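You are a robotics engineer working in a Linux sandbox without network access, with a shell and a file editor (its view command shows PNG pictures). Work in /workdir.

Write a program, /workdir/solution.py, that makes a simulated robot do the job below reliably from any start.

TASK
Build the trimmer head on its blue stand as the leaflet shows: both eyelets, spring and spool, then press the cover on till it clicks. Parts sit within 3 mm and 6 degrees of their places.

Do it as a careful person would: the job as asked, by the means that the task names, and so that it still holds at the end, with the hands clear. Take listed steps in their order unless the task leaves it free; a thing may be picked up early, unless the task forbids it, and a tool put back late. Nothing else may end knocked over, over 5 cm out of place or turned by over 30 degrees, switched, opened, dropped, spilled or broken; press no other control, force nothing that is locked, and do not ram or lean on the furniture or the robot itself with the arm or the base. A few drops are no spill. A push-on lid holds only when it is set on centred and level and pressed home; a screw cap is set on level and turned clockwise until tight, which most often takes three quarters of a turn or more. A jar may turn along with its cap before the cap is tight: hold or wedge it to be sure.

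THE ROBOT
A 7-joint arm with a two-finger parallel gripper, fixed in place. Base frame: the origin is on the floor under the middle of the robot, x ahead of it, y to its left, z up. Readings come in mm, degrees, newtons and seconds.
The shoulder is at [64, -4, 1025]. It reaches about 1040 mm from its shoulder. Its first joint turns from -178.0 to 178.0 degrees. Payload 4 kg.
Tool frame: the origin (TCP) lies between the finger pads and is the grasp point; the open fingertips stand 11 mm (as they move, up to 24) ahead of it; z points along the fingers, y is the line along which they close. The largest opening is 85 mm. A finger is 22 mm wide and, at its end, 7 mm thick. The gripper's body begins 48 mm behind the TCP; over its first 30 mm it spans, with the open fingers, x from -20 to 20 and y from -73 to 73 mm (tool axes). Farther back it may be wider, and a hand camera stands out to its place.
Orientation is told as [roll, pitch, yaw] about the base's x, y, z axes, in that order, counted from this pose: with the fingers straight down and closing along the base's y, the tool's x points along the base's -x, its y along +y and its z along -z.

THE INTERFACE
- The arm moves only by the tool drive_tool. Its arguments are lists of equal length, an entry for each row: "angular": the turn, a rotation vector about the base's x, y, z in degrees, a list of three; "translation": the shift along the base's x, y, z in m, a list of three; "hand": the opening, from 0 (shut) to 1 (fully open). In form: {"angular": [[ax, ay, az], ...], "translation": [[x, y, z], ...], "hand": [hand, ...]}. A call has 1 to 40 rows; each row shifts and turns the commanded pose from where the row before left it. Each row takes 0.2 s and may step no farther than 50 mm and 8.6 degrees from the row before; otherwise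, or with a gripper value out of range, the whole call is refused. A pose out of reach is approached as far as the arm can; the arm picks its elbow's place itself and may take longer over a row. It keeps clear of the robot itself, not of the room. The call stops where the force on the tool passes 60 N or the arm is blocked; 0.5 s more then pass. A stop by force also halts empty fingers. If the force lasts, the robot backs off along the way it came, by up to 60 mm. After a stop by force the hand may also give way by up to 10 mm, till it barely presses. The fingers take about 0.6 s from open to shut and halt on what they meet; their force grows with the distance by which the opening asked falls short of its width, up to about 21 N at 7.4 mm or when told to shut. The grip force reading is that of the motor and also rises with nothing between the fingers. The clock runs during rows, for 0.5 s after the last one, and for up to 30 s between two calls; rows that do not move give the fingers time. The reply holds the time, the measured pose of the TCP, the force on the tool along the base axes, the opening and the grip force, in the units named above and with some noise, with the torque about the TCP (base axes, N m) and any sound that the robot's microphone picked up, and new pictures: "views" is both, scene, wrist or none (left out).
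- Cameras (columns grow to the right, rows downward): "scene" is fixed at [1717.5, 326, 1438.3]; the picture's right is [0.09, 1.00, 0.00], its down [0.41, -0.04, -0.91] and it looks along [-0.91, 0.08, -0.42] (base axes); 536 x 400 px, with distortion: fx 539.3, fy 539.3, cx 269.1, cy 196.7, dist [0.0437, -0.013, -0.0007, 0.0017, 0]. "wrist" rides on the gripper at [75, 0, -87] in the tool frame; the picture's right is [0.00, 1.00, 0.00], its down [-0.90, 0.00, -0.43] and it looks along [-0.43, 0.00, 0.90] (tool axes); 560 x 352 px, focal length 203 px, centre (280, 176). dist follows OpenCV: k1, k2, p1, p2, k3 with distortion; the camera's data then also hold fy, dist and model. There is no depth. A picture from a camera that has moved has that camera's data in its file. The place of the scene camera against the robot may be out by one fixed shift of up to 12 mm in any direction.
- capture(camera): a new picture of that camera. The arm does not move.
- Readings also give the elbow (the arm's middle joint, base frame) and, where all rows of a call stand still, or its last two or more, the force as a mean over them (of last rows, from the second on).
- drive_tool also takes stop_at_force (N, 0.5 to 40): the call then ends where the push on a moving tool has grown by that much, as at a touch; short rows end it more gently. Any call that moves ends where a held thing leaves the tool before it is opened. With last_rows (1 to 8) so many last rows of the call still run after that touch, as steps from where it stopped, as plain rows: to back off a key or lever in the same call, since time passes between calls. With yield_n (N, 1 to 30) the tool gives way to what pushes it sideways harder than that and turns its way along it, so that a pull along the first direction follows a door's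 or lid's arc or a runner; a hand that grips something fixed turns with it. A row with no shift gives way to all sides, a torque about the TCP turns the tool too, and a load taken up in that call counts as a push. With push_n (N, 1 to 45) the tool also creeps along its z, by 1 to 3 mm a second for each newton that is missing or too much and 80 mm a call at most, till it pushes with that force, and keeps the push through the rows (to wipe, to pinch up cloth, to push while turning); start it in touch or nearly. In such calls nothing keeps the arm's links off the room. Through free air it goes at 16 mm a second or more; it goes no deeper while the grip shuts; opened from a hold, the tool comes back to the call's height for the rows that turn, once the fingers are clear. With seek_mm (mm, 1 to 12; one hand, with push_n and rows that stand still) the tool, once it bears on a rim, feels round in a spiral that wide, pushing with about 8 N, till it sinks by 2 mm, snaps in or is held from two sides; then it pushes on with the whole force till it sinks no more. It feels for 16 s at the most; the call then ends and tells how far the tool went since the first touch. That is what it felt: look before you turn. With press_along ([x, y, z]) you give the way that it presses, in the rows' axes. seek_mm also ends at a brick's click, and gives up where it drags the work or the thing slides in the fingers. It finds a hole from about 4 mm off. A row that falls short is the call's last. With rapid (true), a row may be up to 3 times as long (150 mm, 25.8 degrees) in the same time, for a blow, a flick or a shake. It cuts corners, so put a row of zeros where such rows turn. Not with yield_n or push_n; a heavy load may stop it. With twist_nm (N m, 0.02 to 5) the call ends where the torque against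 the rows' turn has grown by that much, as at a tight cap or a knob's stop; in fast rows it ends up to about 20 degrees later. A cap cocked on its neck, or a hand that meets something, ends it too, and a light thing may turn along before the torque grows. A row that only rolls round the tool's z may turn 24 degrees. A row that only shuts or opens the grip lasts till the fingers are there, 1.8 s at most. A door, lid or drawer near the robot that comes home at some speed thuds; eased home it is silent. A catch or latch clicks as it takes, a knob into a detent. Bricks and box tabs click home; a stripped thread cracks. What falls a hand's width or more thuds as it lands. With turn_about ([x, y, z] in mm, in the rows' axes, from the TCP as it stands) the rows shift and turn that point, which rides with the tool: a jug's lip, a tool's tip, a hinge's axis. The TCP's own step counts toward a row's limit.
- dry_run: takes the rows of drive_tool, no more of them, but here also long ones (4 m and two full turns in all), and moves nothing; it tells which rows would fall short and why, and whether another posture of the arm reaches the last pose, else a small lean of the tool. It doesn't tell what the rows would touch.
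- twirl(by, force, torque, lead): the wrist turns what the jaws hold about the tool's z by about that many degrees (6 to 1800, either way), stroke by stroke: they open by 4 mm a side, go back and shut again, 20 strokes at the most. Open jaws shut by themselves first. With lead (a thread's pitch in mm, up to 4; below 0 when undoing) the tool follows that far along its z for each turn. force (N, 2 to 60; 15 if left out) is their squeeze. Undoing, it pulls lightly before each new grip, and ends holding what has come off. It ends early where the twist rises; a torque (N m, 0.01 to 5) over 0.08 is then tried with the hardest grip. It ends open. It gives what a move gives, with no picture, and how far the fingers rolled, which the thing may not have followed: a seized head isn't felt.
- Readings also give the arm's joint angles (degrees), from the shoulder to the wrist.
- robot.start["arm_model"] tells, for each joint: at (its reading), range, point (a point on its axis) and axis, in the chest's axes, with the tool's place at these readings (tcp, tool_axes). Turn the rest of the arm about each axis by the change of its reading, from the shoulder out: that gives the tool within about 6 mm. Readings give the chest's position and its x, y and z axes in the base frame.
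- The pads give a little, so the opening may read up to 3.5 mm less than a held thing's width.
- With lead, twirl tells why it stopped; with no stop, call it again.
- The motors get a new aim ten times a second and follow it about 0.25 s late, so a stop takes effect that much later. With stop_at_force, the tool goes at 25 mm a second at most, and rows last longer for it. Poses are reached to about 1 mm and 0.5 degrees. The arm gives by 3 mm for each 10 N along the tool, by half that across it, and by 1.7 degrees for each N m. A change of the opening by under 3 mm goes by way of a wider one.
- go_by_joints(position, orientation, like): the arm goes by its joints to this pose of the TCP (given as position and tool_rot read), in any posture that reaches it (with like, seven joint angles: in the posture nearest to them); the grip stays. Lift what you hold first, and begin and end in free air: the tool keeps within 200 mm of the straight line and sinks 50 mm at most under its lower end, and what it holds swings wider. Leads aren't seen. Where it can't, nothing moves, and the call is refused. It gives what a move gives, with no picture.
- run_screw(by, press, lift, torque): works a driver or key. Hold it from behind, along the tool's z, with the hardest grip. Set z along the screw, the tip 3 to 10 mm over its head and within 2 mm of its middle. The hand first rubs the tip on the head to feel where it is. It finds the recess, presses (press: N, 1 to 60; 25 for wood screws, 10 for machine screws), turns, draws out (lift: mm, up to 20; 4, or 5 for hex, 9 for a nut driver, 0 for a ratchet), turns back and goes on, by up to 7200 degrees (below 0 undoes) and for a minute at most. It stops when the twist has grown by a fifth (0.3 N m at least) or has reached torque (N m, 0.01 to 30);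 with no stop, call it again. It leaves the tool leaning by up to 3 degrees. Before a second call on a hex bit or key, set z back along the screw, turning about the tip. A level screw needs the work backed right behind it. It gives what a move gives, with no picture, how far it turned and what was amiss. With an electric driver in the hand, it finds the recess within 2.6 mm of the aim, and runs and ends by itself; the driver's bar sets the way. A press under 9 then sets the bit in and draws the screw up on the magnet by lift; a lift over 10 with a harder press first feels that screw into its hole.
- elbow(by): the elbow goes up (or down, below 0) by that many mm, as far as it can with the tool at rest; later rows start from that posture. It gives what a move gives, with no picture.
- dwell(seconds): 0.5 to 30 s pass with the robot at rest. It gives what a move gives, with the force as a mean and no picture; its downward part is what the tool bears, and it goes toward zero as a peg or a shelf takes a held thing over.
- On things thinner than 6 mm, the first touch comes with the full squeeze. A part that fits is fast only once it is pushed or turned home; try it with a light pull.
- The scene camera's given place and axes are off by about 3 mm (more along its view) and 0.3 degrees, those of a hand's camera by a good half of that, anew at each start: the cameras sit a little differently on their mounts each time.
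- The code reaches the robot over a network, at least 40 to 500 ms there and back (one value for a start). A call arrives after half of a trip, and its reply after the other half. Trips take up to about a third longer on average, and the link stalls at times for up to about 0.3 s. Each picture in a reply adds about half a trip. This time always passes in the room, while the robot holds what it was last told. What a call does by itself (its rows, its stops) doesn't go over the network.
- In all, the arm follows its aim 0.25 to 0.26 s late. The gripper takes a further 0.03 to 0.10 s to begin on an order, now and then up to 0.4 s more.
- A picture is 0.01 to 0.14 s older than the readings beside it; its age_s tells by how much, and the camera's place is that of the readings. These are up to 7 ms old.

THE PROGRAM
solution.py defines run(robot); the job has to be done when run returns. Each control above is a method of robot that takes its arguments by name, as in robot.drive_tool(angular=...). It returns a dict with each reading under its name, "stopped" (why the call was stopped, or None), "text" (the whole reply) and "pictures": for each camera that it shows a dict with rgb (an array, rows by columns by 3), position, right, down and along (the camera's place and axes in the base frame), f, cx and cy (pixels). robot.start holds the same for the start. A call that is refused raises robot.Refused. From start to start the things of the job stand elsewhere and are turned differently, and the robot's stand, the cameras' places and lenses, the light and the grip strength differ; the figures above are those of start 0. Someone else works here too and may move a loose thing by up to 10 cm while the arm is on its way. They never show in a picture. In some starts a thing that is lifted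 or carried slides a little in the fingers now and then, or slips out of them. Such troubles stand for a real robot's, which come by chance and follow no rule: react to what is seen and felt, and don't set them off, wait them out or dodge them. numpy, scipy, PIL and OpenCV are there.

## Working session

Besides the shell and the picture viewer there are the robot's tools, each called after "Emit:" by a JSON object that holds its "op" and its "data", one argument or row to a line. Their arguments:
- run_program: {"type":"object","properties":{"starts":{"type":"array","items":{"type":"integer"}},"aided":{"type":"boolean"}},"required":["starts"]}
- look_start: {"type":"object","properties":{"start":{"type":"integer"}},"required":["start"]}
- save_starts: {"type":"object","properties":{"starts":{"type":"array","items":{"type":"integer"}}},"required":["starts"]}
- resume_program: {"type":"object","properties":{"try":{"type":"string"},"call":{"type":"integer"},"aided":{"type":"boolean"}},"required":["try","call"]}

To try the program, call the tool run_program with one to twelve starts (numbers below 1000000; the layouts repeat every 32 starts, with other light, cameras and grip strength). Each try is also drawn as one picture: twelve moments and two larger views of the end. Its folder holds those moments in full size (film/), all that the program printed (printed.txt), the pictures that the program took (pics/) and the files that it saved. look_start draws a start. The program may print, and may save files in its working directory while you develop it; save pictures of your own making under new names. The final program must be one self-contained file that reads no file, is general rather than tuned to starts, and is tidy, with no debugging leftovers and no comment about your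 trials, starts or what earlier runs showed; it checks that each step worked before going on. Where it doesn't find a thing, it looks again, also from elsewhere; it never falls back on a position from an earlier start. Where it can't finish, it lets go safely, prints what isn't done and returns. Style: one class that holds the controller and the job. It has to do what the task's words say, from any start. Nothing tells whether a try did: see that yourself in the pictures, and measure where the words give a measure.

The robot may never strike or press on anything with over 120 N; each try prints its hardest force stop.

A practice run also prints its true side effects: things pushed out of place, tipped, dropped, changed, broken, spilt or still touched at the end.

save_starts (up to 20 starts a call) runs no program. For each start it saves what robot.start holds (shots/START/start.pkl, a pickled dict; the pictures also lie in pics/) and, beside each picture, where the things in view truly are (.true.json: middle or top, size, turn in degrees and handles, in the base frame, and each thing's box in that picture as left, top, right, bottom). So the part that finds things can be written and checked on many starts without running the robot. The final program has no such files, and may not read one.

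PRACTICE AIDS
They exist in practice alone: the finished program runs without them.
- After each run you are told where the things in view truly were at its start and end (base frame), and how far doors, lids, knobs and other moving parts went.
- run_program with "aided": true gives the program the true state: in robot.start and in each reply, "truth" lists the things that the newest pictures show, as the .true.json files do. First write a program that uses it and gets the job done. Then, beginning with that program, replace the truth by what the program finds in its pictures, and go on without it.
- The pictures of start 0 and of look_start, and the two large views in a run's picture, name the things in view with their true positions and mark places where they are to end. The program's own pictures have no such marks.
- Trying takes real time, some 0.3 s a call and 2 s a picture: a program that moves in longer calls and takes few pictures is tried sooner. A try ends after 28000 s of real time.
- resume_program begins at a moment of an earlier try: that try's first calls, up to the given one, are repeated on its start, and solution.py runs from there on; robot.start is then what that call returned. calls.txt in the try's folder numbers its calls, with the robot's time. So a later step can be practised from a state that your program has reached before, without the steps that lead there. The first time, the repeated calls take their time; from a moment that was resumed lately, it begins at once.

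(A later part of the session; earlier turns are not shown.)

```bash
cd /workdir && cat src/a_head.py src/b_geom.py src/c_motion.py
```

```text
"""Builds the trimmer head on its stand: both eyelets, spring, spool, then the cover.

Lengths are in mm and angles in degrees; a pose is a 4 x 4 matrix in the base frame.
Things are found by laying edge models over pictures from the wrist camera.
"""
import re
from itertools import product
from types import SimpleNamespace

import cv2
import numpy as np
from scipy.spatial.transform import Rotation

UP = np.array([0.0, 0.0, 1.0])

# The arm and its hand.
HAND_DOWN = np.diag([-1.0, 1.0, -1.0])
CAMERA_IN_TOOL = np.array([75.0, 0.0, -87.0])
FULL_OPENING, PAD_HALF = 85.0, 11.0
UPPER_ARM, FOREARM, HAND_LENGTH, WRIST_REACH = 420.8, 314.4, 309.5, 729.0

# Housing: origin in the middle of its rim, eyelet slots on x, cover notches on y.
RIM_HEIGHT, RIM_INNER, RIM_OUTER, HOUSING_DEPTH = 82.0, 50.0, 54.0, 37.0
SLOT_HALF, SLOT_DEPTH, POST_END, NOTCH_ANGLE = 6.6, 18.0, 13.0, 76.4
SLOT_RADIUS, SHAFT_RADIUS, SHAFT_TOP = 52.0, 6.0, 11.0
BASE_SIZE = np.array([150.0, 120.0, 10.0])

# The loose parts have their origin in the middle of their top.
EYELET_SIZE, WEB_SIZE = np.array([10.0, 20.0, 18.0]), np.array([5.0, 12.0])
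SPRING_RADIUS, SPRING_HEIGHT, WIRE = 10.7, 22.0, 1.5
KNOB_RADIUS, FLANGE_RADIUS, FLANGE_DROP, SPOOL_HEIGHT = 20.0, 42.0, 28.4, 61.0
HOLE_RADIUS, COLLAR_RADIUS, DISC_RADIUS, DISC_DROP = 22.9, 28.0, 55.1, 17.8
COVER_HEIGHT, TAB_RADIUS, TAB_HALF, COLLAR_FLATS = 36.0, 54.0, 11, range(15, 360, 30)
SPOOL_SEAT, COVER_SEAT = 28.5, 21.0

# The leaflet leans back from its foot, which lies along its x.
BOARD_HALF, BOARD_HEIGHT, BOARD_LEAN, BOARD_DEPTH, PROP_HALF = 210.0, 265.0, 153.0, 193.0, 135.0

# Other things on the bench are low; a part is lifted over them before it is carried.
TRAY_HEIGHT, CLUTTER_HEIGHT, LIFT, HOVER = 11.5, 26.0, 38.0, 24.0


class TrimmerBuilder:
    """Holds the arm's controller, the vision and the job."""

    def __init__(self, robot):
        self.robot = robot
        self.reading = robot.start
        joints = np.array(robot.start["arm_model"]["point"])
        self.shoulder = robot.start["chest position"] + np.append(joints[0, :2], joints[1, 2])
        self.opening = FULL_OPENING
        self.camera_fix = np.zeros(6)
        self.hand_shapes = {}
        self.bench = self.board = self.held = self.in_hand = None
        self.sync_aim()
        self.far_views, self.near_views, self.surveys, self.blocked = [], [], 0, []
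        self.slid = np.zeros(3)
        self.picked_at, self.latched, self.slot_side = None, False, self.bearing(0)

        self.housing = self.part(
            "housing", self.housing_edges, "red", [(RIM_OUTER, 0), (RIM_OUTER, -HOUSING_DEPTH)],
            stances=[self.pose(yaw=yaw) for yaw in sorted(range(-90, 90, 6), key=abs)],
            freedom=[3, 3, 5, 0, 0, 4])
        self.shaft = self.part("shaft", None, "red", [(SHAFT_RADIUS, 0)],
                               width=2 * SHAFT_RADIUS, grip=20)
        self.eyelet = self.part(
            "eyelet", self.eyelet_edges, "shiny", [(11.2, 0), (11.2, -EYELET_SIZE[2])],
            stances=[self.pose(yaw=yaw) for yaw in range(0, 180, 10)],
            freedom=[2, 2, 2, 0, 0, 5], width=EYELET_SIZE[0], grip=11,
            seats=[self.pose((side * SLOT_RADIUS, 0, 0)) for side in (1, -1)],
            turns=(0, 180), entry=SLOT_DEPTH, caught=SLOT_DEPTH - 1, slack=8,
            nudges=[self.pose((x, y, 0)) for x, y in
                    ((0, 0), (0, 1), (0, -1), (0.8, 0), (-0.8, 0), (0, 2.2), (0, -2.2))])
        around = [self.pose()] + [self.pose(self.bearing(a) * 2.5) for a in (0, 180, 90, 270)]
        self.spring = self.part(
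            "spring", self.spring_edges, "shiny",
            [(SPRING_RADIUS, 0), (SPRING_RADIUS, -SPRING_HEIGHT)],
            stances=[self.pose()], freedom=[2, 2, 0, 0, 0, 0], width=2 * SPRING_RADIUS, grip=16,
            seats=[self.pose(UP * (SPRING_HEIGHT - HOUSING_DEPTH))],
            turns=range(0, 360, 15), entry=HOUSING_DEPTH + SHAFT_TOP, caught=40, slack=12,
            nudges=around)
        self.spool = self.part(
            "spool", self.spool_edges, "pale",
            [(KNOB_RADIUS + 1.5, 0), (FLANGE_RADIUS, -FLANGE_DROP), (FLANGE_RADIUS, -SPOOL_HEIGHT)],
            stances=self.leans(FLANGE_DROP), freedom=[3, 3, 4, 5, 5, 0],
            width=2 * KNOB_RADIUS + 2, grip=23, seats=[self.pose(UP * SPOOL_SEAT)],
            turns=range(0, 360, 15), entry=SPOOL_HEIGHT + SHAFT_TOP - SPOOL_SEAT,
            caught=15, slack=15, nudges=around)
        self.cover = self.part(
            "cover", self.cover_edges, "yellow",
            [(COLLAR_RADIUS, 0), (DISC_RADIUS, 3 - DISC_DROP), (DISC_RADIUS, -COVER_HEIGHT)],
            stances=self.leans(DISC_DROP), freedom=[3, 3, 6, 6, 6, 0],
            width=2 * COLLAR_RADIUS + 1, grip=14, seats=[self.pose(UP * COVER_SEAT)],
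            turns=(0, 180), entry=SPOOL_SEAT, caught=13, slack=4,
            nudges=[self.pose(yaw=yaw) for yaw in (0, 0, 3, -3)]
            + [self.pose(self.bearing(way) * 1.5) for way in (0, 180, 90, 270)])

    @staticmethod
    def part(name, edges, tint, rings, **traits):
        """What is known of a part.

        rings: radii and heights of circles that enclose it. stances: poses that look different.
        freedom: how far a first guess may be off. width, grip: how wide and deep it is held.
        turns: the turns at which it fits. entry: how far over its seat it begins to engage.
        caught: how far over its seat it is surely guided. slack: where it may be let go.
        nudges: where to try it, one after the other.
        """
        return SimpleNamespace(name=name, edges=edges, tint=tint, rings=rings,
                               radius=rings[-1][0], height=-rings[-1][1], small=rings[-1][0] < 20,
                               pose=None, mounted=False, views=[], ruled_out=[], **traits)

    # -------------------------------------------------------------- geometry

    @staticmethod
    def turned(vector):
        """Rotation matrix of a rotation vector."""
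        return Rotation.from_rotvec(np.asarray(vector, float), degrees=True).as_matrix()

    @staticmethod
    def turn_between(start, end):
        return Rotation.from_matrix(end[:3, :3] @ start[:3, :3].T).as_rotvec(degrees=True)

    @classmethod
    def pose(cls, position=(0, 0, 0), yaw=0.0, axes=None):
        pose = np.eye(4)
        pose[:3, :3] = cls.turned(UP * yaw) if axes is None else axes
        pose[:3, 3] = position
        return pose

    @classmethod
    def raised(cls, pose, by):
        return cls.pose(UP * by) @ pose

    @classmethod
    def swung(cls, pivot, turn):
        """The motion that turns things about a point."""
        return cls.pose(pivot, axes=cls.turned(turn)) @ cls.pose(-pivot)

    @classmethod
    def leans(cls, drop):
        """Poses that lean every way about a point that far below the origin, upright first."""
        return [cls.swung(-UP * drop, cls.bearing(360 * way / count) * lean)
                for lean, count in ((0, 1), (8, 6), (16, 12), (24, 16), (32, 16))
                for way in range(count)]

    @staticmethod
    def apply(pose, points):
        return np.asarray(points, float) @ pose[:3, :3].T + pose[:3, 3]

    @staticmethod
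    def heading(vector):
        return float(np.degrees(np.arctan2(vector[1], vector[0])))

    @staticmethod
    def bearing(angle):
        return np.array([np.cos(np.radians(angle)), np.sin(np.radians(angle)), 0.0])

    @staticmethod
    def wrapped(angle, period=360.0):
        return (angle + period / 2) % period - period / 2

    @staticmethod
    def tilt(axis):
        return float(np.degrees(np.arctan2(np.hypot(axis[0], axis[1]), axis[2])))

    @staticmethod
    def apart(one, other):
        """Distance between two points as seen from above."""
        return np.linalg.norm((np.asarray(one) - other)[..., :2], axis=-1)

    @staticmethod
    def lattice(half, step, heights=(0.0,)):
        """Points of a square grid round the origin."""
        ticks = np.arange(-(half // step), half // step + 1) * float(step)
        return np.stack(np.meshgrid(ticks, ticks, heights, indexing="ij"), -1).reshape(-1, 3)

    def azimuth(self, point):
        return self.heading(point - self.shoulder)

    # ---------------------------------------------------------------- motion

    @property
    def tool(self):
        axes = Rotation.from_euler("xyz", self.reading["tool_rot"], degrees=True).as_matrix()
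        return self.pose(self.reading["position"], axes=axes @ HAND_DOWN)

    @property
    def width(self):
        return float(self.reading["gripper_width"])

    def station(self, tool, last_joint=0.0):
        """A tool pose as position, yaw and lean; the yaw counts the last joint's whole turns."""
        lean = self.bearing(self.heading(tool[:3, 2]) - 90) * self.tilt(-tool[:3, 2])
        yaw = self.heading(self.turned(-lean) @ -tool[:3, 0])
        near = self.azimuth(tool[:3, 3]) - 180 + last_joint
        return np.concatenate([tool[:3, 3], [near + self.wrapped(yaw - near)], lean])

    def tool_at(self, station):
        return self.pose(station[:3], axes=self.turned(station[4:])
                         @ self.turned(UP * station[3]) @ HAND_DOWN)

    def leaning(self, point, yaw, lean):
        """The hand at a point, turned by yaw, its fingers leant away from the shoulder."""
        return self.tool_at(np.r_[point, yaw, self.bearing(self.azimuth(point) - 90) * lean])

    def between(self, start, end, step):
        """Tool poses along the straight way from one station to another."""
        change = end - start
        count = max(np.linalg.norm(change[:3]) / step,
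                    (abs(change[3]) + np.linalg.norm(change[4:])) / 8)
        return [self.tool_at(start + share * change)
                for share in np.linspace(0, 1, int(np.ceil(count)) + 1)]

    def sync_aim(self):
        """Takes the measured pose as the commanded one."""
        self.aim = self.station(self.tool, self.reading["joint angles"][6])

    def drive(self, station=None, step=35.0, rest=0, **options):
        """Goes straight to a station and stands for `rest` rows. False if it was stopped."""
        station = self.aim if station is None else station
        poses = self.between(self.aim, station, step)
        poses += poses[-1:] * max(rest, len(poses) == 1)
        shifts = [((b - a)[:3, 3] / 1000).tolist() for a, b in zip(poses, poses[1:])]
        turns = [self.turn_between(a, b).round(6).tolist() for a, b in zip(poses, poses[1:])]
        for first in range(0, len(shifts), 40):
            rows = slice(first, first + 40)
            self.reading = self.robot.drive_tool(
                angular=turns[rows], translation=shifts[rows],
                hand=[self.opening / FULL_OPENING] * len(shifts[rows]), **options)
            self.listen()
            stopped = self.reading["stopped"] or "out of reach" in self.reading["text"]
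            if self.held and self.width < 0.6 * self.held.width:
                self.lose_part()
            if stopped:
                self.sync_aim()
                return False
        self.aim = station
        return True

    def listen(self):
        """Follows the cover's latch by its sounds: it snaps home and pops off."""
        for sound in re.findall(r"\b(snap|click|pop)\b", self.reading["text"]):
            self.latched = self.spool.mounted and sound != "pop"

    def lose_part(self):
        """Notes where the held part has fallen and opens the empty fingers."""
        part, self.held, self.housing.views = self.held, None, []
        part.pose = self.resting(part, self.tool[:3, 3])
        self.sync_aim()
        self.set_opening(FULL_OPENING)
        raise RuntimeError(f"the {part.name} slipped out of the fingers")

    def shift(self, by, turn=(0, 0, 0), **options):
        return self.drive(self.aim + np.r_[by, turn[2], turn[0], turn[1], 0], **options)

    def lower(self, by, force, step=2.5):
        """Goes down gently. False if something pushed back that hard on the way."""
        return self.shift(-UP * by, step=step, stop_at_force=force)

    def settle(self, goal, tolerance=0.4):
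        """Nudges the aim till the fingertips are where the goal pose has them, or touch."""
        for _ in range(8):
            miss = self.apply(goal - self.tool, UP * 30)
            turn = self.turn_between(self.tool, goal)
            if np.linalg.norm(miss * [1, 1, 0.4]) < tolerance and abs(turn).max() < 1 \
                    or np.linalg.norm(self.reading["ft_force"]) > 7:
                return
            self.shift(miss * (1 if np.linalg.norm(miss) > 3 else 0.7),
                       turn * (1 if abs(turn).max() > 2 else 0.5), step=10, rest=2)

    def set_opening(self, opening):
        self.opening = float(np.clip(opening, 0.0, FULL_OPENING))
        self.drive(rest=2)
```

```bash
cd /workdir && cat src/g_plan.py src/h_handle.py
```

```text
    # ---------------------------------------------------- room for the hand

    @staticmethod
    def tip_reach(width):
        """How far the fingertips stand ahead of the TCP at this opening."""
        return -32.0 + np.sqrt(57.1 ** 2 - (min(width, FULL_OPENING) / 2 - 4.9) ** 2)

    @classmethod
    def finger_hulls(cls, width):
        """Convex pieces of both fingers and the palm, as corner points in the tool frame."""
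        tip, face = cls.tip_reach(width), width / 2
        pad = [(11, face, tip), (11, face + 7.5, tip), (11, face, tip - 38),
               (11, face + 14, tip - 38)]
        knuckle = [(14, face, tip - 36), (14, face + 15, tip - 36), (14, face + 33, tip - 48),
                   (14, face, tip - 60)]
        link = [(14, face + 33, tip - 48), (20, face + 2, tip - 44), (14, 65 + face / 8, -66),
                (20, 5, -66)]
        palm = [(20, 0, -47), (20, 30, -47), (37, 0, -68), (37, 30, -68)]
        return [np.array([(x * front, y * side, z) for x, y, z in piece for front in (1, -1)])
                for piece in (pad, knuckle, link, palm) for side in (1, -1)]

    def hand_points(self, width):
        """Points all over the fingers, the palm, the camera and the wrist."""
        if width not in self.hand_shapes:
            camera = np.array(list(product((55, 95), (-50, 50), (-120, -75))))
            wrist = np.concatenate([self.arc(45, z, 6)[0] for z in (-80, -200)])
            shares = np.linspace(0, 1, 6)[:, None, None, None]
            points = [(hull[:, None] * shares + hull * (1 - shares)).reshape(-1, 3)
                      for hull in self.finger_hulls(width) + [camera, wrist]]
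            self.hand_shapes[width] = np.unique(np.concatenate(points).round(1), axis=0)
        return self.hand_shapes[width]

    def clearance(self, points, ignore=None):
        """Least distance of these points from the leaflet and the large parts."""
        gaps, z = [100.0], points[:, 2]
        for part in (self.housing, self.spool, self.cover):
            if part.pose is None or part is ignore or part is self.held:
                continue
            radius, above = self.apart(points, part.pose[:3, 3]), z - part.pose[2, 3]
            rings = part.rings
            if part is self.housing:
                gaps.append(np.maximum(abs(radius - SLOT_RADIUS) - 2, above).min())
                rings = [(SHAFT_RADIUS, SHAFT_TOP), (RIM_OUTER, -HOUSING_DEPTH)]
            doubt = 0 if part is self.housing or part.views else 5
            gaps += [np.maximum(radius - size, above - top).min() - doubt for size, top in rings]
        if self.board is not None:
            x, y, z = self.apply(np.linalg.inv(self.board), points).T
            before = (z * BOARD_LEAN - y * BOARD_HEIGHT) / np.hypot(BOARD_LEAN, BOARD_HEIGHT)
            for half, behind in ((BOARD_HALF, -before - 8), (PROP_HALF, y - BOARD_DEPTH)):
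                gaps.append(np.max([abs(x) - half, before, behind, z - BOARD_HEIGHT], 0).min())
        return min(gaps)

    def room(self, tool):
        """Clearance of the hand and its load, also from low things on the bench."""
        points = self.hand_points(round(self.width))
        if self.held:
            points = np.concatenate([points, self.hull(self.held, self.in_hand)])
        points = self.apply(tool, points)
        return min(self.clearance(points), points[:, 2].min() - self.bench - CLUTTER_HEIGHT)

    def forearm(self, tool):
        """Direction of the forearm in the tool frame, elbow up. None if out of reach."""
        wrist = self.apply(tool, -UP * HAND_LENGTH) - self.shoulder
        span = np.linalg.norm(wrist)
        if not 280 < span < WRIST_REACH:
            return None
        slope = np.arcsin(wrist[2] / span) \
            - np.arccos((FOREARM ** 2 + span ** 2 - UPPER_ARM ** 2) / (2 * FOREARM * span))
        way = self.bearing(self.heading(wrist)) * np.cos(slope) + UP * np.sin(slope)
        return way @ tool[:3, :3]

    def reachable(self, tool):
        forearm = self.forearm(tool)
        return forearm is not None and 12 < self.tilt(forearm) < 111 \
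            and abs(self.heading(forearm)) < 155

    def overhead(self, station, height):
        """The station raised to a height, and drawn in as far as the arm's reach demands."""
        station = np.r_[station[:2], max(station[2], height), station[3:]]
        for _ in range(40):
            forearm = self.forearm(self.tool_at(station))
            if forearm is not None and self.tilt(forearm) < 112:
                break
            station[:3] -= self.bearing(self.azimuth(station[:3])) * 6
        return station

    def travel(self, goal):
        """Goes up, across and down to a tool pose, and feels its way where it comes low."""
        self.sync_aim()
        end = self.station(goal)
        wanted = min(22, self.room(self.tool) - 2, self.room(goal) - 2)
        level = min(max(self.aim[2], end[2]), self.bench + 230)
        best = None, -np.inf
        for height in level + np.array([0, 20, 45, 75, 110, 150, 200]):
            route = [self.aim, self.overhead(self.aim, height), self.overhead(end, height),
                     self.overhead(end, min(height, self.bench + 135)), end]
            room = min(self.room(pose) for leg in zip(route, route[1:])
                       for pose in self.between(*leg, 10))
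            if room > best[1] + 1:
                best = route, room
            if room >= wanted:
                break
        for station in best[0][1:]:
            guard = {"stop_at_force": 8} if best[1] < 5 or station is end else {}
            if abs(station - self.aim).max() > 0.01 and not self.drive(station, **guard):
                raise RuntimeError("the arm was stopped on its way")

    def look(self, target, eye, yaw=None, lean=0):
        """A picture of `target` from as near to `eye` as the hand can go; a list of one or none."""
        liking = 200 if yaw is None else 15
        yaw = self.aim[3] if yaw is None else yaw
        options = []
        inward = -self.bearing(self.azimuth(eye))
        for (rise, draw), turn, slant in product(
                ((0, 0), (20, 0), (45, 0), (80, 0), (130, 0), (0, 40), (0, 80), (40, 80), (0, 130)),
                range(-160, 200, 20), (0, 12, 24, 36)):
            tool = self.leaning(eye + UP * rise + inward * draw, yaw + turn, slant)
            x, y, z = (target - tool[:3, 3]) @ tool[:3, :3]
            tool[:3, 3] -= tool[:3, :3] @ CAMERA_IN_TOOL
            back, aside = np.degrees([np.arctan2(-x, z), np.arctan2(y, np.hypot(x, z))])
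            if -12 < back < 30 and abs(aside) < 42:
                options.append((((back - 10) / 14) ** 2 + (aside / 28) ** 2 + (rise + draw) / 15
                                + abs(slant - lean) / 20 + abs(turn) / liking, tool))
        for _, tool in sorted(options, key=lambda option: option[0]):
            if self.reachable(tool) and self.room(tool) > 12:
                self.travel(tool)
                return [self.snap()]
        return []

    # -------------------------------------------------------- handling parts

    def grip_of(self, part, turn, slant, depth):
        """A way to hold a part: the tool in its frame, slanted about the line of closing."""
        width = part.width
        if part is self.eyelet:
            width = abs(self.bearing(turn + 90)) @ EYELET_SIZE
        axes = self.turned(UP * turn) @ HAND_DOWN @ self.turned([0, slant, 0])
        tip = -UP * (depth - PAD_HALF * abs(axes[2, 0]) * 0.85)
        return SimpleNamespace(
            tool=self.pose(tip - axes[:, 2] * self.tip_reach(width), axes=axes),
            width=width, depth=depth, opening=round(width + (15 if part.small else 22)),
            mounts=part is not self.eyelet or (abs(slant) < 20 and turn % 180 == 90))

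    def clutter(self, part, tool, opening):
        """How much edge the part's picture shows where the fingertips will come down and close."""
        spots = [(x, side * (opening / 2 + y), self.tip_reach(opening))
                 for x in range(-12, 13, 2) for y in np.arange(-3.5, 9, 1.5) for side in (1, -1)]
        pixels = self.project(part.views[0], self.apply(tool, spots))
        return self.sample(part.views[0].tints["edge"], pixels).mean()

    def plan_grip(self, part, seat=None):
        """The best way to take the part where it stands, fit for its seat if there is one."""
        best = None, np.inf
        turns = COLLAR_FLATS if part is self.cover else range(0, 360, 15)
        depths = {part.grip, min(part.grip, max(6, part.pose[2, 3] - self.bench - TRAY_HEIGHT))}
        for turn, slant, depth in product(turns, (0, 8, 16, 24, 32, 40, -10, -20), depths):
            grip = self.grip_of(part, turn, slant, depth)
            tool = part.pose @ grip.tool
            if not (self.reachable(tool) and self.reachable(self.raised(tool, LIFT))):
                continue
            points = self.apply(tool, self.hand_points(grip.opening))
            room = min(self.clearance(points + UP * rise, ignore=part) for rise in (0, LIFT))
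            if room < 3 or points[:, 2].min() < self.bench + 3:
                continue
            cost = abs(slant) / 10 + max(0, 15 - room) / 4 \
                + abs(self.heading(self.forearm(tool))) / 200
            cost += 30 * sum(self.apart(tool[:3, 3], other[:3, 3]) < 25
                             and abs(tool[:3, 1] @ other[:3, 1]) > 0.9 for other in self.blocked)
            if part in (self.eyelet, self.spring):
                cost += (part.grip - depth) / 4 \
                    + self.clutter(part, tool, grip.opening) * (4 if depth == min(depths) else 12)
            if seat is not None and grip.mounts and cost < best[1]:
                seating = self.plan_seat(part, seat, np.linalg.inv(grip.tool))[1]
                grip.mounts = seating < 15
                cost += seating if grip.mounts else 0
            if not grip.mounts:
                cost += 15 + abs(self.wrapped(turn, 90)) / 20 * (part is self.eyelet)
            if cost < best[1]:
                best = grip, cost
        if best[0] is None:
            raise RuntimeError(f"the hand cannot get at the {part.name}")
        return best[0]

    def seat_room(self, part, tool):
        """Room for the hand that brings a part down to this pose; very little if out of reach."""
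        if not (self.reachable(tool) and self.reachable(self.raised(tool, part.entry + HOVER))):
            return -20.0
        points = self.apply(tool, self.hand_points(round(part.width + 12)))
        ignore = None if part is self.spring else self.housing
        return min(self.clearance(points + UP * rise, ignore) for rise in (0, 30, 60))

    def plan_seat(self, part, seat, in_hand):
        """The seat, turned the way that suits the hand best, and the cost of that way."""
        best = None, np.inf
        for turn in part.turns:
            turned = seat @ self.pose(yaw=turn)
            tool = self.housing.pose @ turned @ np.linalg.inv(in_hand)
            room = self.seat_room(part, tool)
            if room > -3:
                cost = max(0, 25 - room) ** 2 / 100 + abs(self.heading(self.forearm(tool))) / 200
                best = min(best, (turned, cost), key=lambda way: way[1])
        return best

    def grasp(self, part, grip):
        """Comes down on a part from just above and shuts the fingers on it."""
        goal = part.pose @ grip.tool
        self.settle(self.raised(goal, grip.depth + 5), 0.8)
        self.lower(grip.depth + 5, 5, step=3)
        short = self.tool[2, 3] - goal[2, 3]
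        if short > 0.4 * grip.depth:
            self.blocked.append(goal)
            self.shift(UP * (LIFT - short))
            raise RuntimeError(f"the fingers met something beside the {part.name}")
        self.settle(self.raised(goal, short + 0.5 if self.reading["stopped"] else 0))
        self.set_opening(0)
        if not grip.width - 4.5 < self.width < grip.width + 3 and grip.mounts \
                or self.width < 0.6 * part.width:
            self.set_opening(grip.opening)
            self.shift(UP * LIFT)
            raise RuntimeError(f"the fingers did not close on the {part.name}")

    def take(self, part, grip):
        """Takes a last look from just above, grips the part and lifts it."""
        self.set_opening(grip.opening)
        self.travel(self.raised(part.pose @ grip.tool, LIFT))
        last = self.sight(part, [self.snap()])
        if self.search(part.edges, [part.pose], self.lattice(1, 1, range(-5, 6)), last)[1] < 0.4:
            raise RuntimeError(f"the {part.name} is no longer where it was")
        if part is not self.spring:
            part.pose = self.fit(part.edges, part.pose, part.views + last, part.freedom)
        self.grasp(part, grip)
        self.held, self.picked_at = part, self.tool
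        self.in_hand = np.linalg.inv(self.tool) @ part.pose
        self.in_hand[1, 3] = 0
        self.shift(UP * LIFT, step=15)

    def release(self):
        """Lets go where the part stands and draws the fingers up from it."""
        part, self.held = self.held, None
        part.pose, self.housing.views = self.tool @ self.in_hand, []
        self.set_opening(self.width + (10 if part.small else 16))
        self.drive(self.overhead(self.aim, self.aim[2] + part.grip + 12), step=15)

    def put_down(self):
        """Lowers the held part till it stands on something, and lets go."""
        self.lower(self.aim[2] - self.bench, 3, step=2)
        self.release()

    def set_down(self, goal):
        """Stands the held part down with the tool at about this pose."""
        if self.apart(self.aim[:3], self.housing.pose[:3, 3]) < 70:
            self.drive(self.overhead(self.aim, self.housing.pose[2, 3] + 95), step=15)
        self.travel(self.raised(goal, LIFT))
        self.put_down()

    def free_spot(self, near):
        """A flat, empty place on the tray, well within reach and confirmed by a close look."""
        views = self.look_round(self.middle(), (-90, 40), (70, -70), 240)
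        for part in (self.spool, self.cover):
            self.place(part, views, self.middle(), 400)
        points = np.append(self.middle()[:2], self.bench + 4) + self.lattice(300, 3)
        side = round(len(points) ** 0.5)

        def flat_radius(views):
            views = self.masked(views)
            flat = (self.tint_at(views, "blue", points)[0] > 0.25) \
                & (self.tint_at(views, "edge", points)[0] < 0.3) \
                & (self.apart(points, self.housing.pose[:3, 3]) > 100)
            flat = np.uint8(flat).reshape(side, side)
            return 3 * cv2.distanceTransform(flat, cv2.DIST_L2, 3).ravel()
        merits = np.minimum(flat_radius(views), 35) - self.apart(points, near) / 100
        for part in (self.housing, self.spool, self.cover):
            if part.pose is not None:
                gaps = self.apart(points, part.pose[:3, 3]) - part.radius
                merits -= np.maximum(0, 65 - gaps) / 3
        merits[self.apart(points, self.shoulder) > 685] = -np.inf
        for _ in range(5):
            best = merits.argmax()
            spot = points[best]
            if flat_radius(self.look(spot, spot + UP * 170))[best] > 20:
                return spot
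            merits[self.apart(points, spot) < 30] = -np.inf
        raise RuntimeError("there is no free place on the tray")

    def move_aside(self, part, grip):
        """Stands a part that cannot be held rightly where it is on a free place."""
        spot = self.free_spot(part.pose[:3, 3]) + UP * part.height
        self.take(part, grip)
        goals = [self.pose(spot, yaw) @ np.linalg.inv(self.in_hand) for yaw in range(0, 360, 15)]
        goals = [goal for goal in goals
                 if self.reachable(goal) and self.reachable(self.raised(goal, LIFT))]
        if not goals:
            raise RuntimeError("the free place is out of reach")
        self.set_down(max(goals, key=lambda goal: min(
            25, self.clearance(self.apply(goal, self.hand_points(grip.opening))))
            - abs(self.heading(self.forearm(goal))) / 30))
        part.pose = self.pose(part.pose[:3, 3], self.heading(part.pose[:3, 0]))

    def least_room(self, housing):
        """The least room that the hand would have at the seats, were the housing at this pose."""
        jobs = [(self.spool, self.spool.seats[0], product(range(0, 360, 45), [0]))]
        if not self.eyelet.mounted:
            jobs += [(self.eyelet, seat, product((90, 270), (0, 8, 16, -10)))
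                     for seat in self.eyelet.seats]
        return min(
            max(self.seat_room(part, housing @ seat @ self.grip_of(part, *way, part.grip).tool)
                for way in ways) for part, seat, ways in jobs)

    def plan_slide(self):
        """The shift of the stand, over bare bench, that gives the hand the most room."""
        pose = self.housing.pose
        views = self.masked(self.look_round(pose[:3, 3], (-70, 70), (-70, 70), 280))
        points = self.apply(pose, self.lattice(150, 3, [-RIM_HEIGHT]))
        edge, seen = self.tint_at(views, "edge", points)

        def under(shift, margin):
            local = self.apply(np.linalg.inv(pose), points - shift)
            return (abs(local[:, :2]) < BASE_SIZE[:2] / 2 + margin).all(1)
        taken = ((edge > 0.3) | (seen == 0)) & ~under(0, 10)

        def merit(shift):
            in_the_way = (taken & (under(shift, 6) | under(shift / 2, 6))).sum()
            room = self.least_room(self.pose(shift) @ pose)
            return min(room, 16) - in_the_way / 3 - np.linalg.norm(shift) / 15
        shifts = [self.bearing(way) * far for way in range(0, 360, 20) for far in (20, 32, 44)]
        return max([np.zeros(3)] + [shift for shift in shifts
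                                    if np.linalg.norm(self.slid + shift) < 45], key=merit)

    def make_room(self):
        """Slides the stand a little by its shaft, where the hand would not fit or reach."""
        if self.least_room(self.housing.pose) > 8 or self.is_on_housing(self.spool):
            return
        shift = self.plan_slide()
        if not shift.any():
            return
        self.find(self.housing)
        self.shaft.pose = self.raised(self.housing.pose, SHAFT_TOP)
        grip = self.plan_grip(self.shaft)
        self.set_opening(grip.opening)
        self.travel(self.raised(self.shaft.pose @ grip.tool, LIFT))
        self.housing.views = []
        self.grasp(self.shaft, grip)
        start = self.tool[:3, 3]
        self.shift(shift, step=3, stop_at_force=20)
        shift = (self.tool[:3, 3] - start) * [1, 1, 0]
        self.set_opening(grip.opening)
        self.drive(self.overhead(self.aim, self.aim[2] + LIFT), step=15)
        self.slid, self.housing.pose = self.slid + shift, self.pose(shift) @ self.housing.pose
        self.find(self.housing)

    def check_grip(self, part):
        """Takes a picture and measures how a large part sits in the fingers, as it may slide."""
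        view = self.snap(with_load=True)
        if not part.small:
            pads = UP * self.tip_reach(self.width)
            poses = [self.tool @ self.swung(pads, [0, swing, 0]) @ self.in_hand
                     for swing in range(-16, 17, 4)]
            pose = self.recognise(part, poses, self.lattice(6, 1.5, range(-12, 5, 2)), [view])
            if pose is not None:
                self.in_hand = np.linalg.inv(self.tool) @ pose
        return self.without(view, self.hull(part, self.tool @ self.in_hand))

    def check_housing(self, view):
        """Sees that the housing is where it was. Where the load hides it, touch has to tell."""
        housing = self.housing
        view, = self.sight(housing, [view])
        shown = self.in_clear(view, self.outline(housing.edges, housing.pose, view)[1]).sum()
        if shown >= 24 and self.support(housing.edges, housing.pose, [view]) < 0.35:
            housing.views = []
            raise RuntimeError("the housing is not where it was")

    def insert(self, part, seat):
        """Carries the held part over its seat and lowers it in, trying anew where it sticks."""
        def goal(rise, nudge=np.eye(4)):
            return self.raised(self.housing.pose @ seat @ nudge, rise) @ np.linalg.inv(self.in_hand)

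        def gap():
            return (self.tool @ self.in_hand - self.housing.pose @ seat)[2, 3]

        seat, _ = self.plan_seat(part, seat, self.in_hand)
        if seat is None:
            raise RuntimeError("the housing is out of the hand's reach")
        self.travel(goal(part.entry + HOVER))
        self.check_housing(self.check_grip(part))
        rise = part.entry + (3 if part.small else 6)
        for nudge in part.nudges:
            self.settle(goal(rise, nudge), 0.3 if part is self.eyelet else 0.6)
            if self.lower(gap() + 10, 4, step=1.5 if part is self.eyelet else 2.5):
                break
            if 1 < gap() < part.caught:
                self.lower(gap() + 9, 10, step=2)
            if gap() >= part.slack and not part.small:
                self.check_grip(part)
            if gap() < part.slack or self.latched:
                return
            rise = min(part.entry + 9, gap()) + (3 if part.small else 6)
            self.shift(UP * (rise - gap()), step=5)
        self.housing.views = []
        raise RuntimeError(f"the {part.name} does not go in")
```

```bash
cd /workdir && cat src/f_find.py src/i_job.py
```

```text
    # ------------------------------------------------------- finding things

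    def hull(self, part, pose):
        """Points that enclose a part."""
        return self.apply(pose, np.concatenate([self.arc(*ring, 16)[0] for ring in part.rings]))

    def blobs(self, part, views, centre, half, count):
        """Points level with `centre` and round it that stand out in the part's tint and size."""
        step = max(2, round(part.radius / 10))
        points = centre + self.lattice(half, step)
        tint, seen = self.tint_at(views, part.tint, points)
        side = round(len(points) ** 0.5)
        tint, seen = (np.float32(layer).reshape(side, side) for layer in (tint, seen > 0))
        radii = np.linalg.norm(self.lattice(15, 1), axis=1).reshape(31, 31) * step

        def mean(inner, outer):
            ring = np.float32((radii >= inner) & (radii < outer))
            ring /= ring.sum()
            return cv2.filter2D(tint, -1, ring) / np.maximum(cv2.filter2D(seen, -1, ring), 0.6)
        around = mean(part.radius + 8, part.radius + 20)
        merit = mean(0, part.radius) - around * (2 if part.tint == "shiny" else 1)
        peak = merit == cv2.dilate(merit, np.uint8(radii < 1.5 * part.radius))
        merit = (merit * peak).ravel()
        return [(points[k], merit[k]) for k in np.argsort(-merit)[:count] if merit[k] > 0.02]

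    def find_bench(self, views):
        """Height of the bench, from where the views agree on the red housing."""
        blobs = [blob for drop in range(40, 330, 20)
                 for blob in self.blobs(self.housing, views, self.shoulder - UP * drop, 1000, 1)]
        found = [self.search(self.housing_edges,
                             [self.pose(point, yaw) for yaw in range(0, 180, 15)],
                             self.lattice(12, 3, (-6, 2, 10, 18, 26)), views)
                 for point, _ in sorted(blobs, key=lambda blob: -blob[1])[:3]]
        pose, score = max(found, key=lambda guess: guess[1], default=(None, 0))
        if score < 0.35:
            raise RuntimeError("the housing is not in sight")
        return self.fit(self.housing_edges, pose, views, [5, 5, 9, 0, 0, 6])[2, 3] - RIM_HEIGHT

    def find_board(self, views):
        """The leaflet's pose: a board that is white within and not around. None if not seen."""
        white = 0.7 * np.percentile([view.tints["pale"] for view in views], 98.5)
        for view in views:
            view.tints["white"] = cv2.morphologyEx(np.float32(view.tints["pale"] > white),
                                                   cv2.MORPH_CLOSE, np.ones((25, 25)))
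        spots = np.array(list(product((-1.1, -0.93, -0.3, 0.3, 0.93, 1.1),
                                      (-0.1, 0.06, 0.35, 0.65, 0.95, 1.06))))
        within = (abs(spots[:, 0]) < 1) & (abs(spots[:, 1] - 0.5) < 0.5)
        spots = spots[:, [0, 1, 1]] * [BOARD_HALF, BOARD_LEAN, BOARD_HEIGHT]

        def best(yaw, feet):
            points = spots @ self.turned(UP * -yaw) + feet[:, None]
            tint, seen = self.tint_at(views, "white", points)
            merits = (np.where(within, 2 * tint - 1, -tint) * seen).sum(1)
            return merits.max(), yaw, feet[merits.argmax()]
        feet = self.shoulder * [1, 1, 0] + self.lattice(900, 24, [self.bench])
        rough = [best(yaw, feet[(feet - self.shoulder) @ self.bearing(yaw + 90) > 250])
                 for yaw in range(0, 360, 8)]
        fine = [best(yaw + turn, foot + self.lattice(30, 5)) for turn in range(-6, 7, 2)
                for _, yaw, foot in sorted(rough, key=lambda guess: -guess[0])[:3]]
        poses = [self.pose(foot, yaw) for _, yaw, foot in sorted(fine, key=lambda g: -g[0])[:8]]
        pose, _ = self.search(self.board_edges, poses, self.lattice(20, 2), views)
        pose = self.fit(self.board_edges, pose, views, [9, 9, 9, 0, 0, 3], (8, 5, 3, 2))
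        return pose if self.support(self.board_edges, pose, views) > 0.5 else None

    def masked(self, views, large_parts=True):
        """The views without the leaflet and, if so asked, without the large parts."""
        bodies = [self.hull(part, part.pose) for part in (self.housing, self.spool, self.cover)
                  if large_parts and part.pose is not None and part is not self.held]
        if self.board is not None:
            bodies.append(self.apply(self.board, [
                (side * BOARD_HALF, y, z) for side in (1, -1)
                for y, z in ((0, 0), (BOARD_DEPTH, 0), (BOARD_LEAN, BOARD_HEIGHT))]))
        for body in bodies:
            views = [self.without(view, body) for view in views]
        return views

    def resting(self, part, point):
        """About the pose that a part has where it stands at a point or has fallen there."""
        top = self.bench + part.height + 2
        if part is self.housing:
            top = self.bench + RIM_HEIGHT
        elif not part.small and self.housing.pose is not None \
                and self.apart(point, self.housing.pose[:3, 3]) < 50:
            top = self.bench + RIM_HEIGHT + part.seats[0][2, 3] + 13
        return self.pose(np.append(point[:2], top))

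    @staticmethod
    def rises(part, most):
        """The heights to try round a guess; a part that stands flat has but one."""
        return range(-most, most + 1, 4) if part.freedom[2] > 2 else [0]

    def guesses(self, part, views, centre, half):
        """Poses round `centre` at which the views may show the part, the likeliest first."""
        views = self.masked(views, large_parts=part.small)
        level = np.append(centre[:2], self.resting(part, self.shoulder)[2, 3] - part.height / 3)
        shifts = self.lattice(6, 1.5) if part.small else self.lattice(15, 3, self.rises(part, 8))
        upright = [stance for stance in part.stances if stance[2, 2] > 0.999]
        found = []
        for point, merit in self.blobs(part, views, level, half, 3 if part is self.housing else 16):
            poses = [self.resting(part, point) @ stance for stance in upright]
            pose, score = self.search(part.edges, poses, shifts, views)
            if part.small:
                found.append((pose, score + merit / 2 - self.apart(point, centre) / 1500))
            elif score + merit / 4 > 0.4:
                found.append((pose, score + merit / 4))
        return [pose for pose, _ in sorted(found, key=lambda guess: -guess[1])]

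    def middle(self):
        """The middle of the large parts."""
        return np.mean([part.pose[:3, 3] for part in (self.housing, self.spool, self.cover)
                        if part.pose is not None], 0)

    def survey(self):
        """Looks over the bench from high up, wider each time, and places the large things."""
        self.surveys += 1
        fan = np.arange(-15.0, 86, 25) if self.surveys == 1 \
            else np.arange(-50.0, 100, 25) + 9 * (self.surveys % 3)
        if self.azimuth(self.tool[:3, 3]) > fan.mean():
            fan = fan[::-1]
        self.far_views, self.near_views = [], []
        self.eyelet.ruled_out, self.spring.ruled_out = [], []
        for azimuth in fan:
            goal = self.leaning(self.shoulder + self.bearing(azimuth) * 480 + UP * 100,
                                azimuth - 180, 25)
            if self.bench is None:
                self.drive(self.overhead(self.aim, goal[2, 3]))
                self.drive(self.station(goal))
            else:
                self.travel(goal)
            self.far_views.append(self.snap())
        if self.bench is None:
            self.bench = self.find_bench(self.far_views)
        if self.board is None:
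            self.board = self.find_board(self.far_views)
        for part in (self.cover, self.spool, self.housing):
            self.place(part, self.far_views, self.shoulder, 1000)
        if self.housing.pose is None:
            raise RuntimeError("the housing is not in sight")

    def place(self, part, views, centre, half):
        """Takes the best guess as a large part's pose, unless the views bear out the known one."""
        if part.mounted or part is self.housing and self.is_on_housing(self.cover):
            return
        guesses = self.guesses(part, views, centre, half)
        if guesses and (part.pose is None or self.support(part.edges, part.pose, views) < 0.5):
            self.keep(part, guesses[0], [])

    def look_round(self, centre, outs, asides, height):
        """Pictures from a grid of places over a point, outward from the shoulder and sideways."""
        azimuth, views = self.azimuth(centre), []
        for row, aside in enumerate(asides):
            for out in outs[::-1 if row % 2 else 1]:
                spot = np.append(centre[:2], self.bench) \
                    + self.bearing(azimuth) * out + self.bearing(azimuth + 90) * aside
                way = self.azimuth(spot)
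                spot -= self.bearing(way) * max(0, self.apart(spot, self.shoulder) - 840)
                views += self.look(spot, spot + UP * height, way - 180, 12)
        return views

    def locate(self, part, guess, views, half):
        """The part's pose in close views, up to `half` from a guess. None if it is not there."""
        upright = self.pose(guess[:3, 3], self.heading(guess[:3, 0]))
        shifts = self.lattice(half, 1 if part.small else 2, self.rises(part, 16))
        return self.recognise(part, [upright @ stance for stance in part.stances], shifts,
                              self.sight(part, views, guess))

    def inspect(self, part, guess):
        """Looks closely where the part is thought to be, and keeps its pose if it is there."""
        centre = guess[:3, 3]
        out = self.bearing(self.azimuth(centre))
        views = self.look(centre, centre + UP * 135 + out * (0 if part.small else 25))
        if views and not part.small:
            views += self.look(centre, centre + UP * 135 + self.tool[:3, 0] * 75)
        pose = self.locate(part, guess, views, 9 if part.small else 16) if views else None
        if pose is not None:
            self.keep(part, pose, views)
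        return pose is not None

    def sight(self, part, views, pose=None):
        """The views without the large things that stand higher than this part."""
        top = (part.pose if pose is None else pose)[2, 3]
        for other in (self.housing, self.spool, self.cover):
            if other is not part and other is not self.held and other.pose is not None \
                    and other.pose[2, 3] > top + 9:
                views = [self.without(view, self.hull(other, other.pose)) for view in views]
        return views

    def keep(self, part, pose, views):
        """Notes a pose. The housing's slots, which look alike, are told apart by their side."""
        if part is self.housing:
            pose = pose @ self.pose(yaw=0 if pose[:3, 0] @ self.slot_side > 0 else 180)
            self.slot_side = pose[:3, 0]
            if self.spool.mounted:
                self.spool.pose = pose @ self.spool.seats[0]
        part.pose, part.views = pose, views

    def inspect_guesses(self, part, views, centre, half, count):
        fresh = [pose for pose in self.guesses(part, views, centre, half)
                 if all(self.apart(pose[:3, 3], place) > 12 for place in part.ruled_out)]
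        for pose in fresh[:count]:
            if part.small:
                part.ruled_out.append(pose[:3, 3])
            if self.apart(pose[:3, 3], self.shoulder) < 930 and self.inspect(part, pose):
                return True
        return False

    def find(self, part):
        """Looks for a part where it last was, then round there, then over the whole bench."""
        if part.pose is not None:
            if self.inspect(part, part.pose):
                return
            last, part.ruled_out, self.near_views = part.pose[:3, 3], [], []
            views = self.look_round(last, (-60, 60), (-50, 50), 230 + part.height)
            if views and self.inspect_guesses(part, views, last, 200, 4):
                return
        if part.small:
            part.pose, offset = None, 40 * (self.surveys % 3 - 1)
            self.near_views = self.near_views or self.look_round(
                self.middle(), np.array([-190, -65, 65, 190]) + offset,
                (130 + offset, offset - 130), 240)
            if self.inspect_guesses(part, self.near_views, self.middle(), 450, 9):
                return
        elif self.inspect_guesses(part, self.far_views, self.shoulder, 1000, 3):
            return
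        raise RuntimeError(f"the {part.name} is not in sight")

    def calibrate(self):
        """Refines the camera's mount and the bench's height from views of the housing."""
        housing = self.housing
        self.find(housing)
        centre, views = housing.pose[:3, 3], list(housing.views)
        for turn, lean, back in ((135, 0, 35), (135, 24, 75), (45, 0, 35),
                                 (-45, 0, 35), (-135, 0, 35), (-135, 24, 75)):
            yaw = self.azimuth(centre) - 180 + turn
            views += self.look(centre, centre + UP * 140 - self.bearing(yaw) * back, yaw, lean)
        shifts = self.lattice(14, 2, self.rises(housing, 8))
        seen = [(self.recognise(housing, [housing.pose], shifts, [view]), view) for view in views]
        seen = [(pose, view) for pose, view in seen if pose is not None]
        if len(seen) >= 6:
            poses, views = zip(*seen)
            pose = self.fit(housing.edges, housing.pose, views, [5, 5, 9, 0, 0, 3],
                            (6, 3, 2, 1.5), poses)
            if min(self.support(housing.edges, pose, [view]) for view in views) > 0.55:
                housing.pose, housing.freedom[2], self.bench = pose, 0, pose[2, 3] - RIM_HEIGHT
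                return
        self.camera_fix = np.zeros(6)
        raise RuntimeError("the views of the housing do not agree")

    def tab_turn(self, pose, views):
        """How far the cover's tabs are turned from the y of its pose, and how plain they are."""
        total, count = np.zeros(720), np.zeros(720)
        for view, drop in product(views, (25, 27, 29)):
            points = self.arc(TAB_RADIUS, -drop, 720, 89.75, 449.75)[0]
            way = self.apply(np.linalg.inv(pose), self.camera_of(view)[:3, 3]) - points
            facing = (way[:, :2] * points[:, :2]).sum(1) / TAB_RADIUS > 0.3 * way[:, 2]
            yellow, seen = self.tint_at([view], "yellow", self.apply(pose, points))
            total, count = total + yellow * seen * facing, count + seen * facing
        total, count = total.reshape(2, 360).sum(0), count.reshape(2, 360).sum(0)
        angles = np.arange(360) / 2
        off = abs(self.wrapped(angles[:, None] - angles, 180))

        def mean(window):
            return window @ total / np.maximum(window @ count, 30)
        merits = mean(off <= TAB_HALF) - mean((off > TAB_HALF) & (off < 2 * TAB_HALF))
        return self.wrapped(angles[merits.argmax()], 180), merits.max()

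    def find_tabs(self):
        """Turns the cover's pose so that its tabs lie on its y, from views under its edge."""
        cover = self.cover
        centre = cover.pose[:3, 3]

        def look_from(angle):
            side = self.bearing(angle)
            return self.sight(cover, self.look(self.apply(cover.pose, -UP * 27) + side * TAB_RADIUS,
                                               centre + side * 150 + UP * 115))
        near = self.azimuth(centre) + 180
        views = [view for angle in (-60, 0, 60) for view in look_from(near + angle)]
        turn, _ = self.tab_turn(cover.pose, views)
        views += look_from(near + self.wrapped(self.heading(cover.pose[:3, 1]) + turn - near, 180))
        pose = self.fit(cover.edges, cover.pose, cover.views + views, cover.freedom)
        turn, merit = self.tab_turn(pose, views)
        if merit < 0.25:
            raise RuntimeError("the cover's tabs are not in sight")
        cover.pose = pose @ self.pose(yaw=turn)

    # --------------------------------------------------------------- the job

    def is_seated(self, part, seat):
        """Whether pictures of the housing, newer than the last handling, show the part there."""
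        if not self.housing.views:
            self.find(self.housing)
        target, views = self.housing.pose @ seat, self.housing.views
        pose = self.fit(part.edges, target, views, [1.5, 1.5, 3, 3, 3, 3 * (part is self.eyelet)])
        off = np.linalg.inv(target) @ pose
        return self.support(part.edges, pose, views) > 0.48 \
            and np.linalg.norm(off[:3, 3]) < 3.5 and self.tilt(off[:3, 2]) < 5

    def is_on_housing(self, part):
        """Whether a large part was last known to lie on the housing, and so hides it."""
        return not part.small and part.pose is not None and self.housing.pose is not None \
            and self.apart(part.pose[:3, 3], self.housing.pose[:3, 3]) < 50

    def fetch(self, part, seat):
        """Finds the part and takes it so that it can be mounted."""
        for _ in range(4):
            self.find(part)
            if part is self.cover:
                self.find_tabs()
            grip = self.plan_grip(part, seat)
            if grip.mounts:
                self.take(part, grip)
                return
            self.move_aside(part, grip)
        raise RuntimeError(f"the {part.name} cannot be held rightly")

    def mount(self, part):
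        """Fills each seat of this kind of part, and sees that it is filled."""
        for seat in part.seats:
            if not self.is_seated(part, seat):
                self.make_room()
                self.fetch(part, seat)
                self.insert(part, seat)
                self.release()
                if not self.is_seated(part, seat):
                    raise RuntimeError(f"the {part.name} is not on its seat")
            if part.small and self.is_on_seat(part, seat):
                part.pose = None
        if not all(self.is_seated(part, seat) for seat in part.seats):
            raise RuntimeError(f"one {part.name} has left its seat")
        part.mounted = True
        if part is self.spool:
            part.pose = self.housing.pose @ part.seats[0]

    def is_on_seat(self, part, seat):
        """Whether the part's last known place is this seat."""
        return part.pose is not None \
            and self.apart(part.pose[:3, 3], (self.housing.pose @ seat)[:3, 3]) < 10

    def close_head(self):
        """Sets the cover on, presses it till it has clicked, and tries it with a light pull."""
        cover = self.cover
        if not self.latched:
            if not self.housing.views and not self.is_on_housing(cover):
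                self.find(self.housing)
            self.fetch(cover, cover.seats[0])
            self.insert(cover, cover.seats[0])
            for force in (12, 20, 30, 40):
                self.lower(force + 6, force, step=2)
                if self.latched:
                    self.shift(UP * 7, step=1, stop_at_force=2.5)
                if self.latched:
                    break
            self.release()
        if not self.latched:
            raise RuntimeError("the cover does not click home")
        self.find(cover)
        height = cover.pose[2, 3] - self.housing.pose[2, 3]
        if height > COVER_SEAT + 3 or height < COVER_SEAT - 6 or self.tilt(cover.pose[:3, 2]) > 4:
            self.latched = False
            raise RuntimeError("the cover is not level on its seat")

    def let_go(self):
        """Puts what is held back where it came from or, failing that, down where the hand is."""
        for way in (lambda: self.set_down(self.picked_at), self.put_down):
            try:
                if self.held:
                    way()
            except (RuntimeError, self.robot.Refused) as setback:
                print(f"While putting the part down, {setback}.")

    def attempt(self, step, *details):
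        """Does a step; after a setback, looks over the bench and begins it anew."""
        for setbacks in range(8):
            try:
                if setbacks or not self.surveys:
                    self.survey()
                step(*details)
                return True
            except (RuntimeError, ValueError, self.robot.Refused) as setback:
                print(f"Setback: {setback}.")
                self.let_go()
        return False

    def build(self):
        steps = [("measuring the housing", self.calibrate),
                 ("eyelets", self.mount, self.eyelet),
                 ("spring", self.mount, self.spring),
                 ("spool", self.mount, self.spool),
                 ("cover", self.close_head)]
        while steps and self.attempt(*steps[0][1:]):
            print(f"Done: {steps.pop(0)[0]}.")
        if steps:
            print(f"Not done: {', '.join(step[0] for step in steps)}.")
        self.drive(self.overhead(self.aim, self.aim[2] + 60))
```

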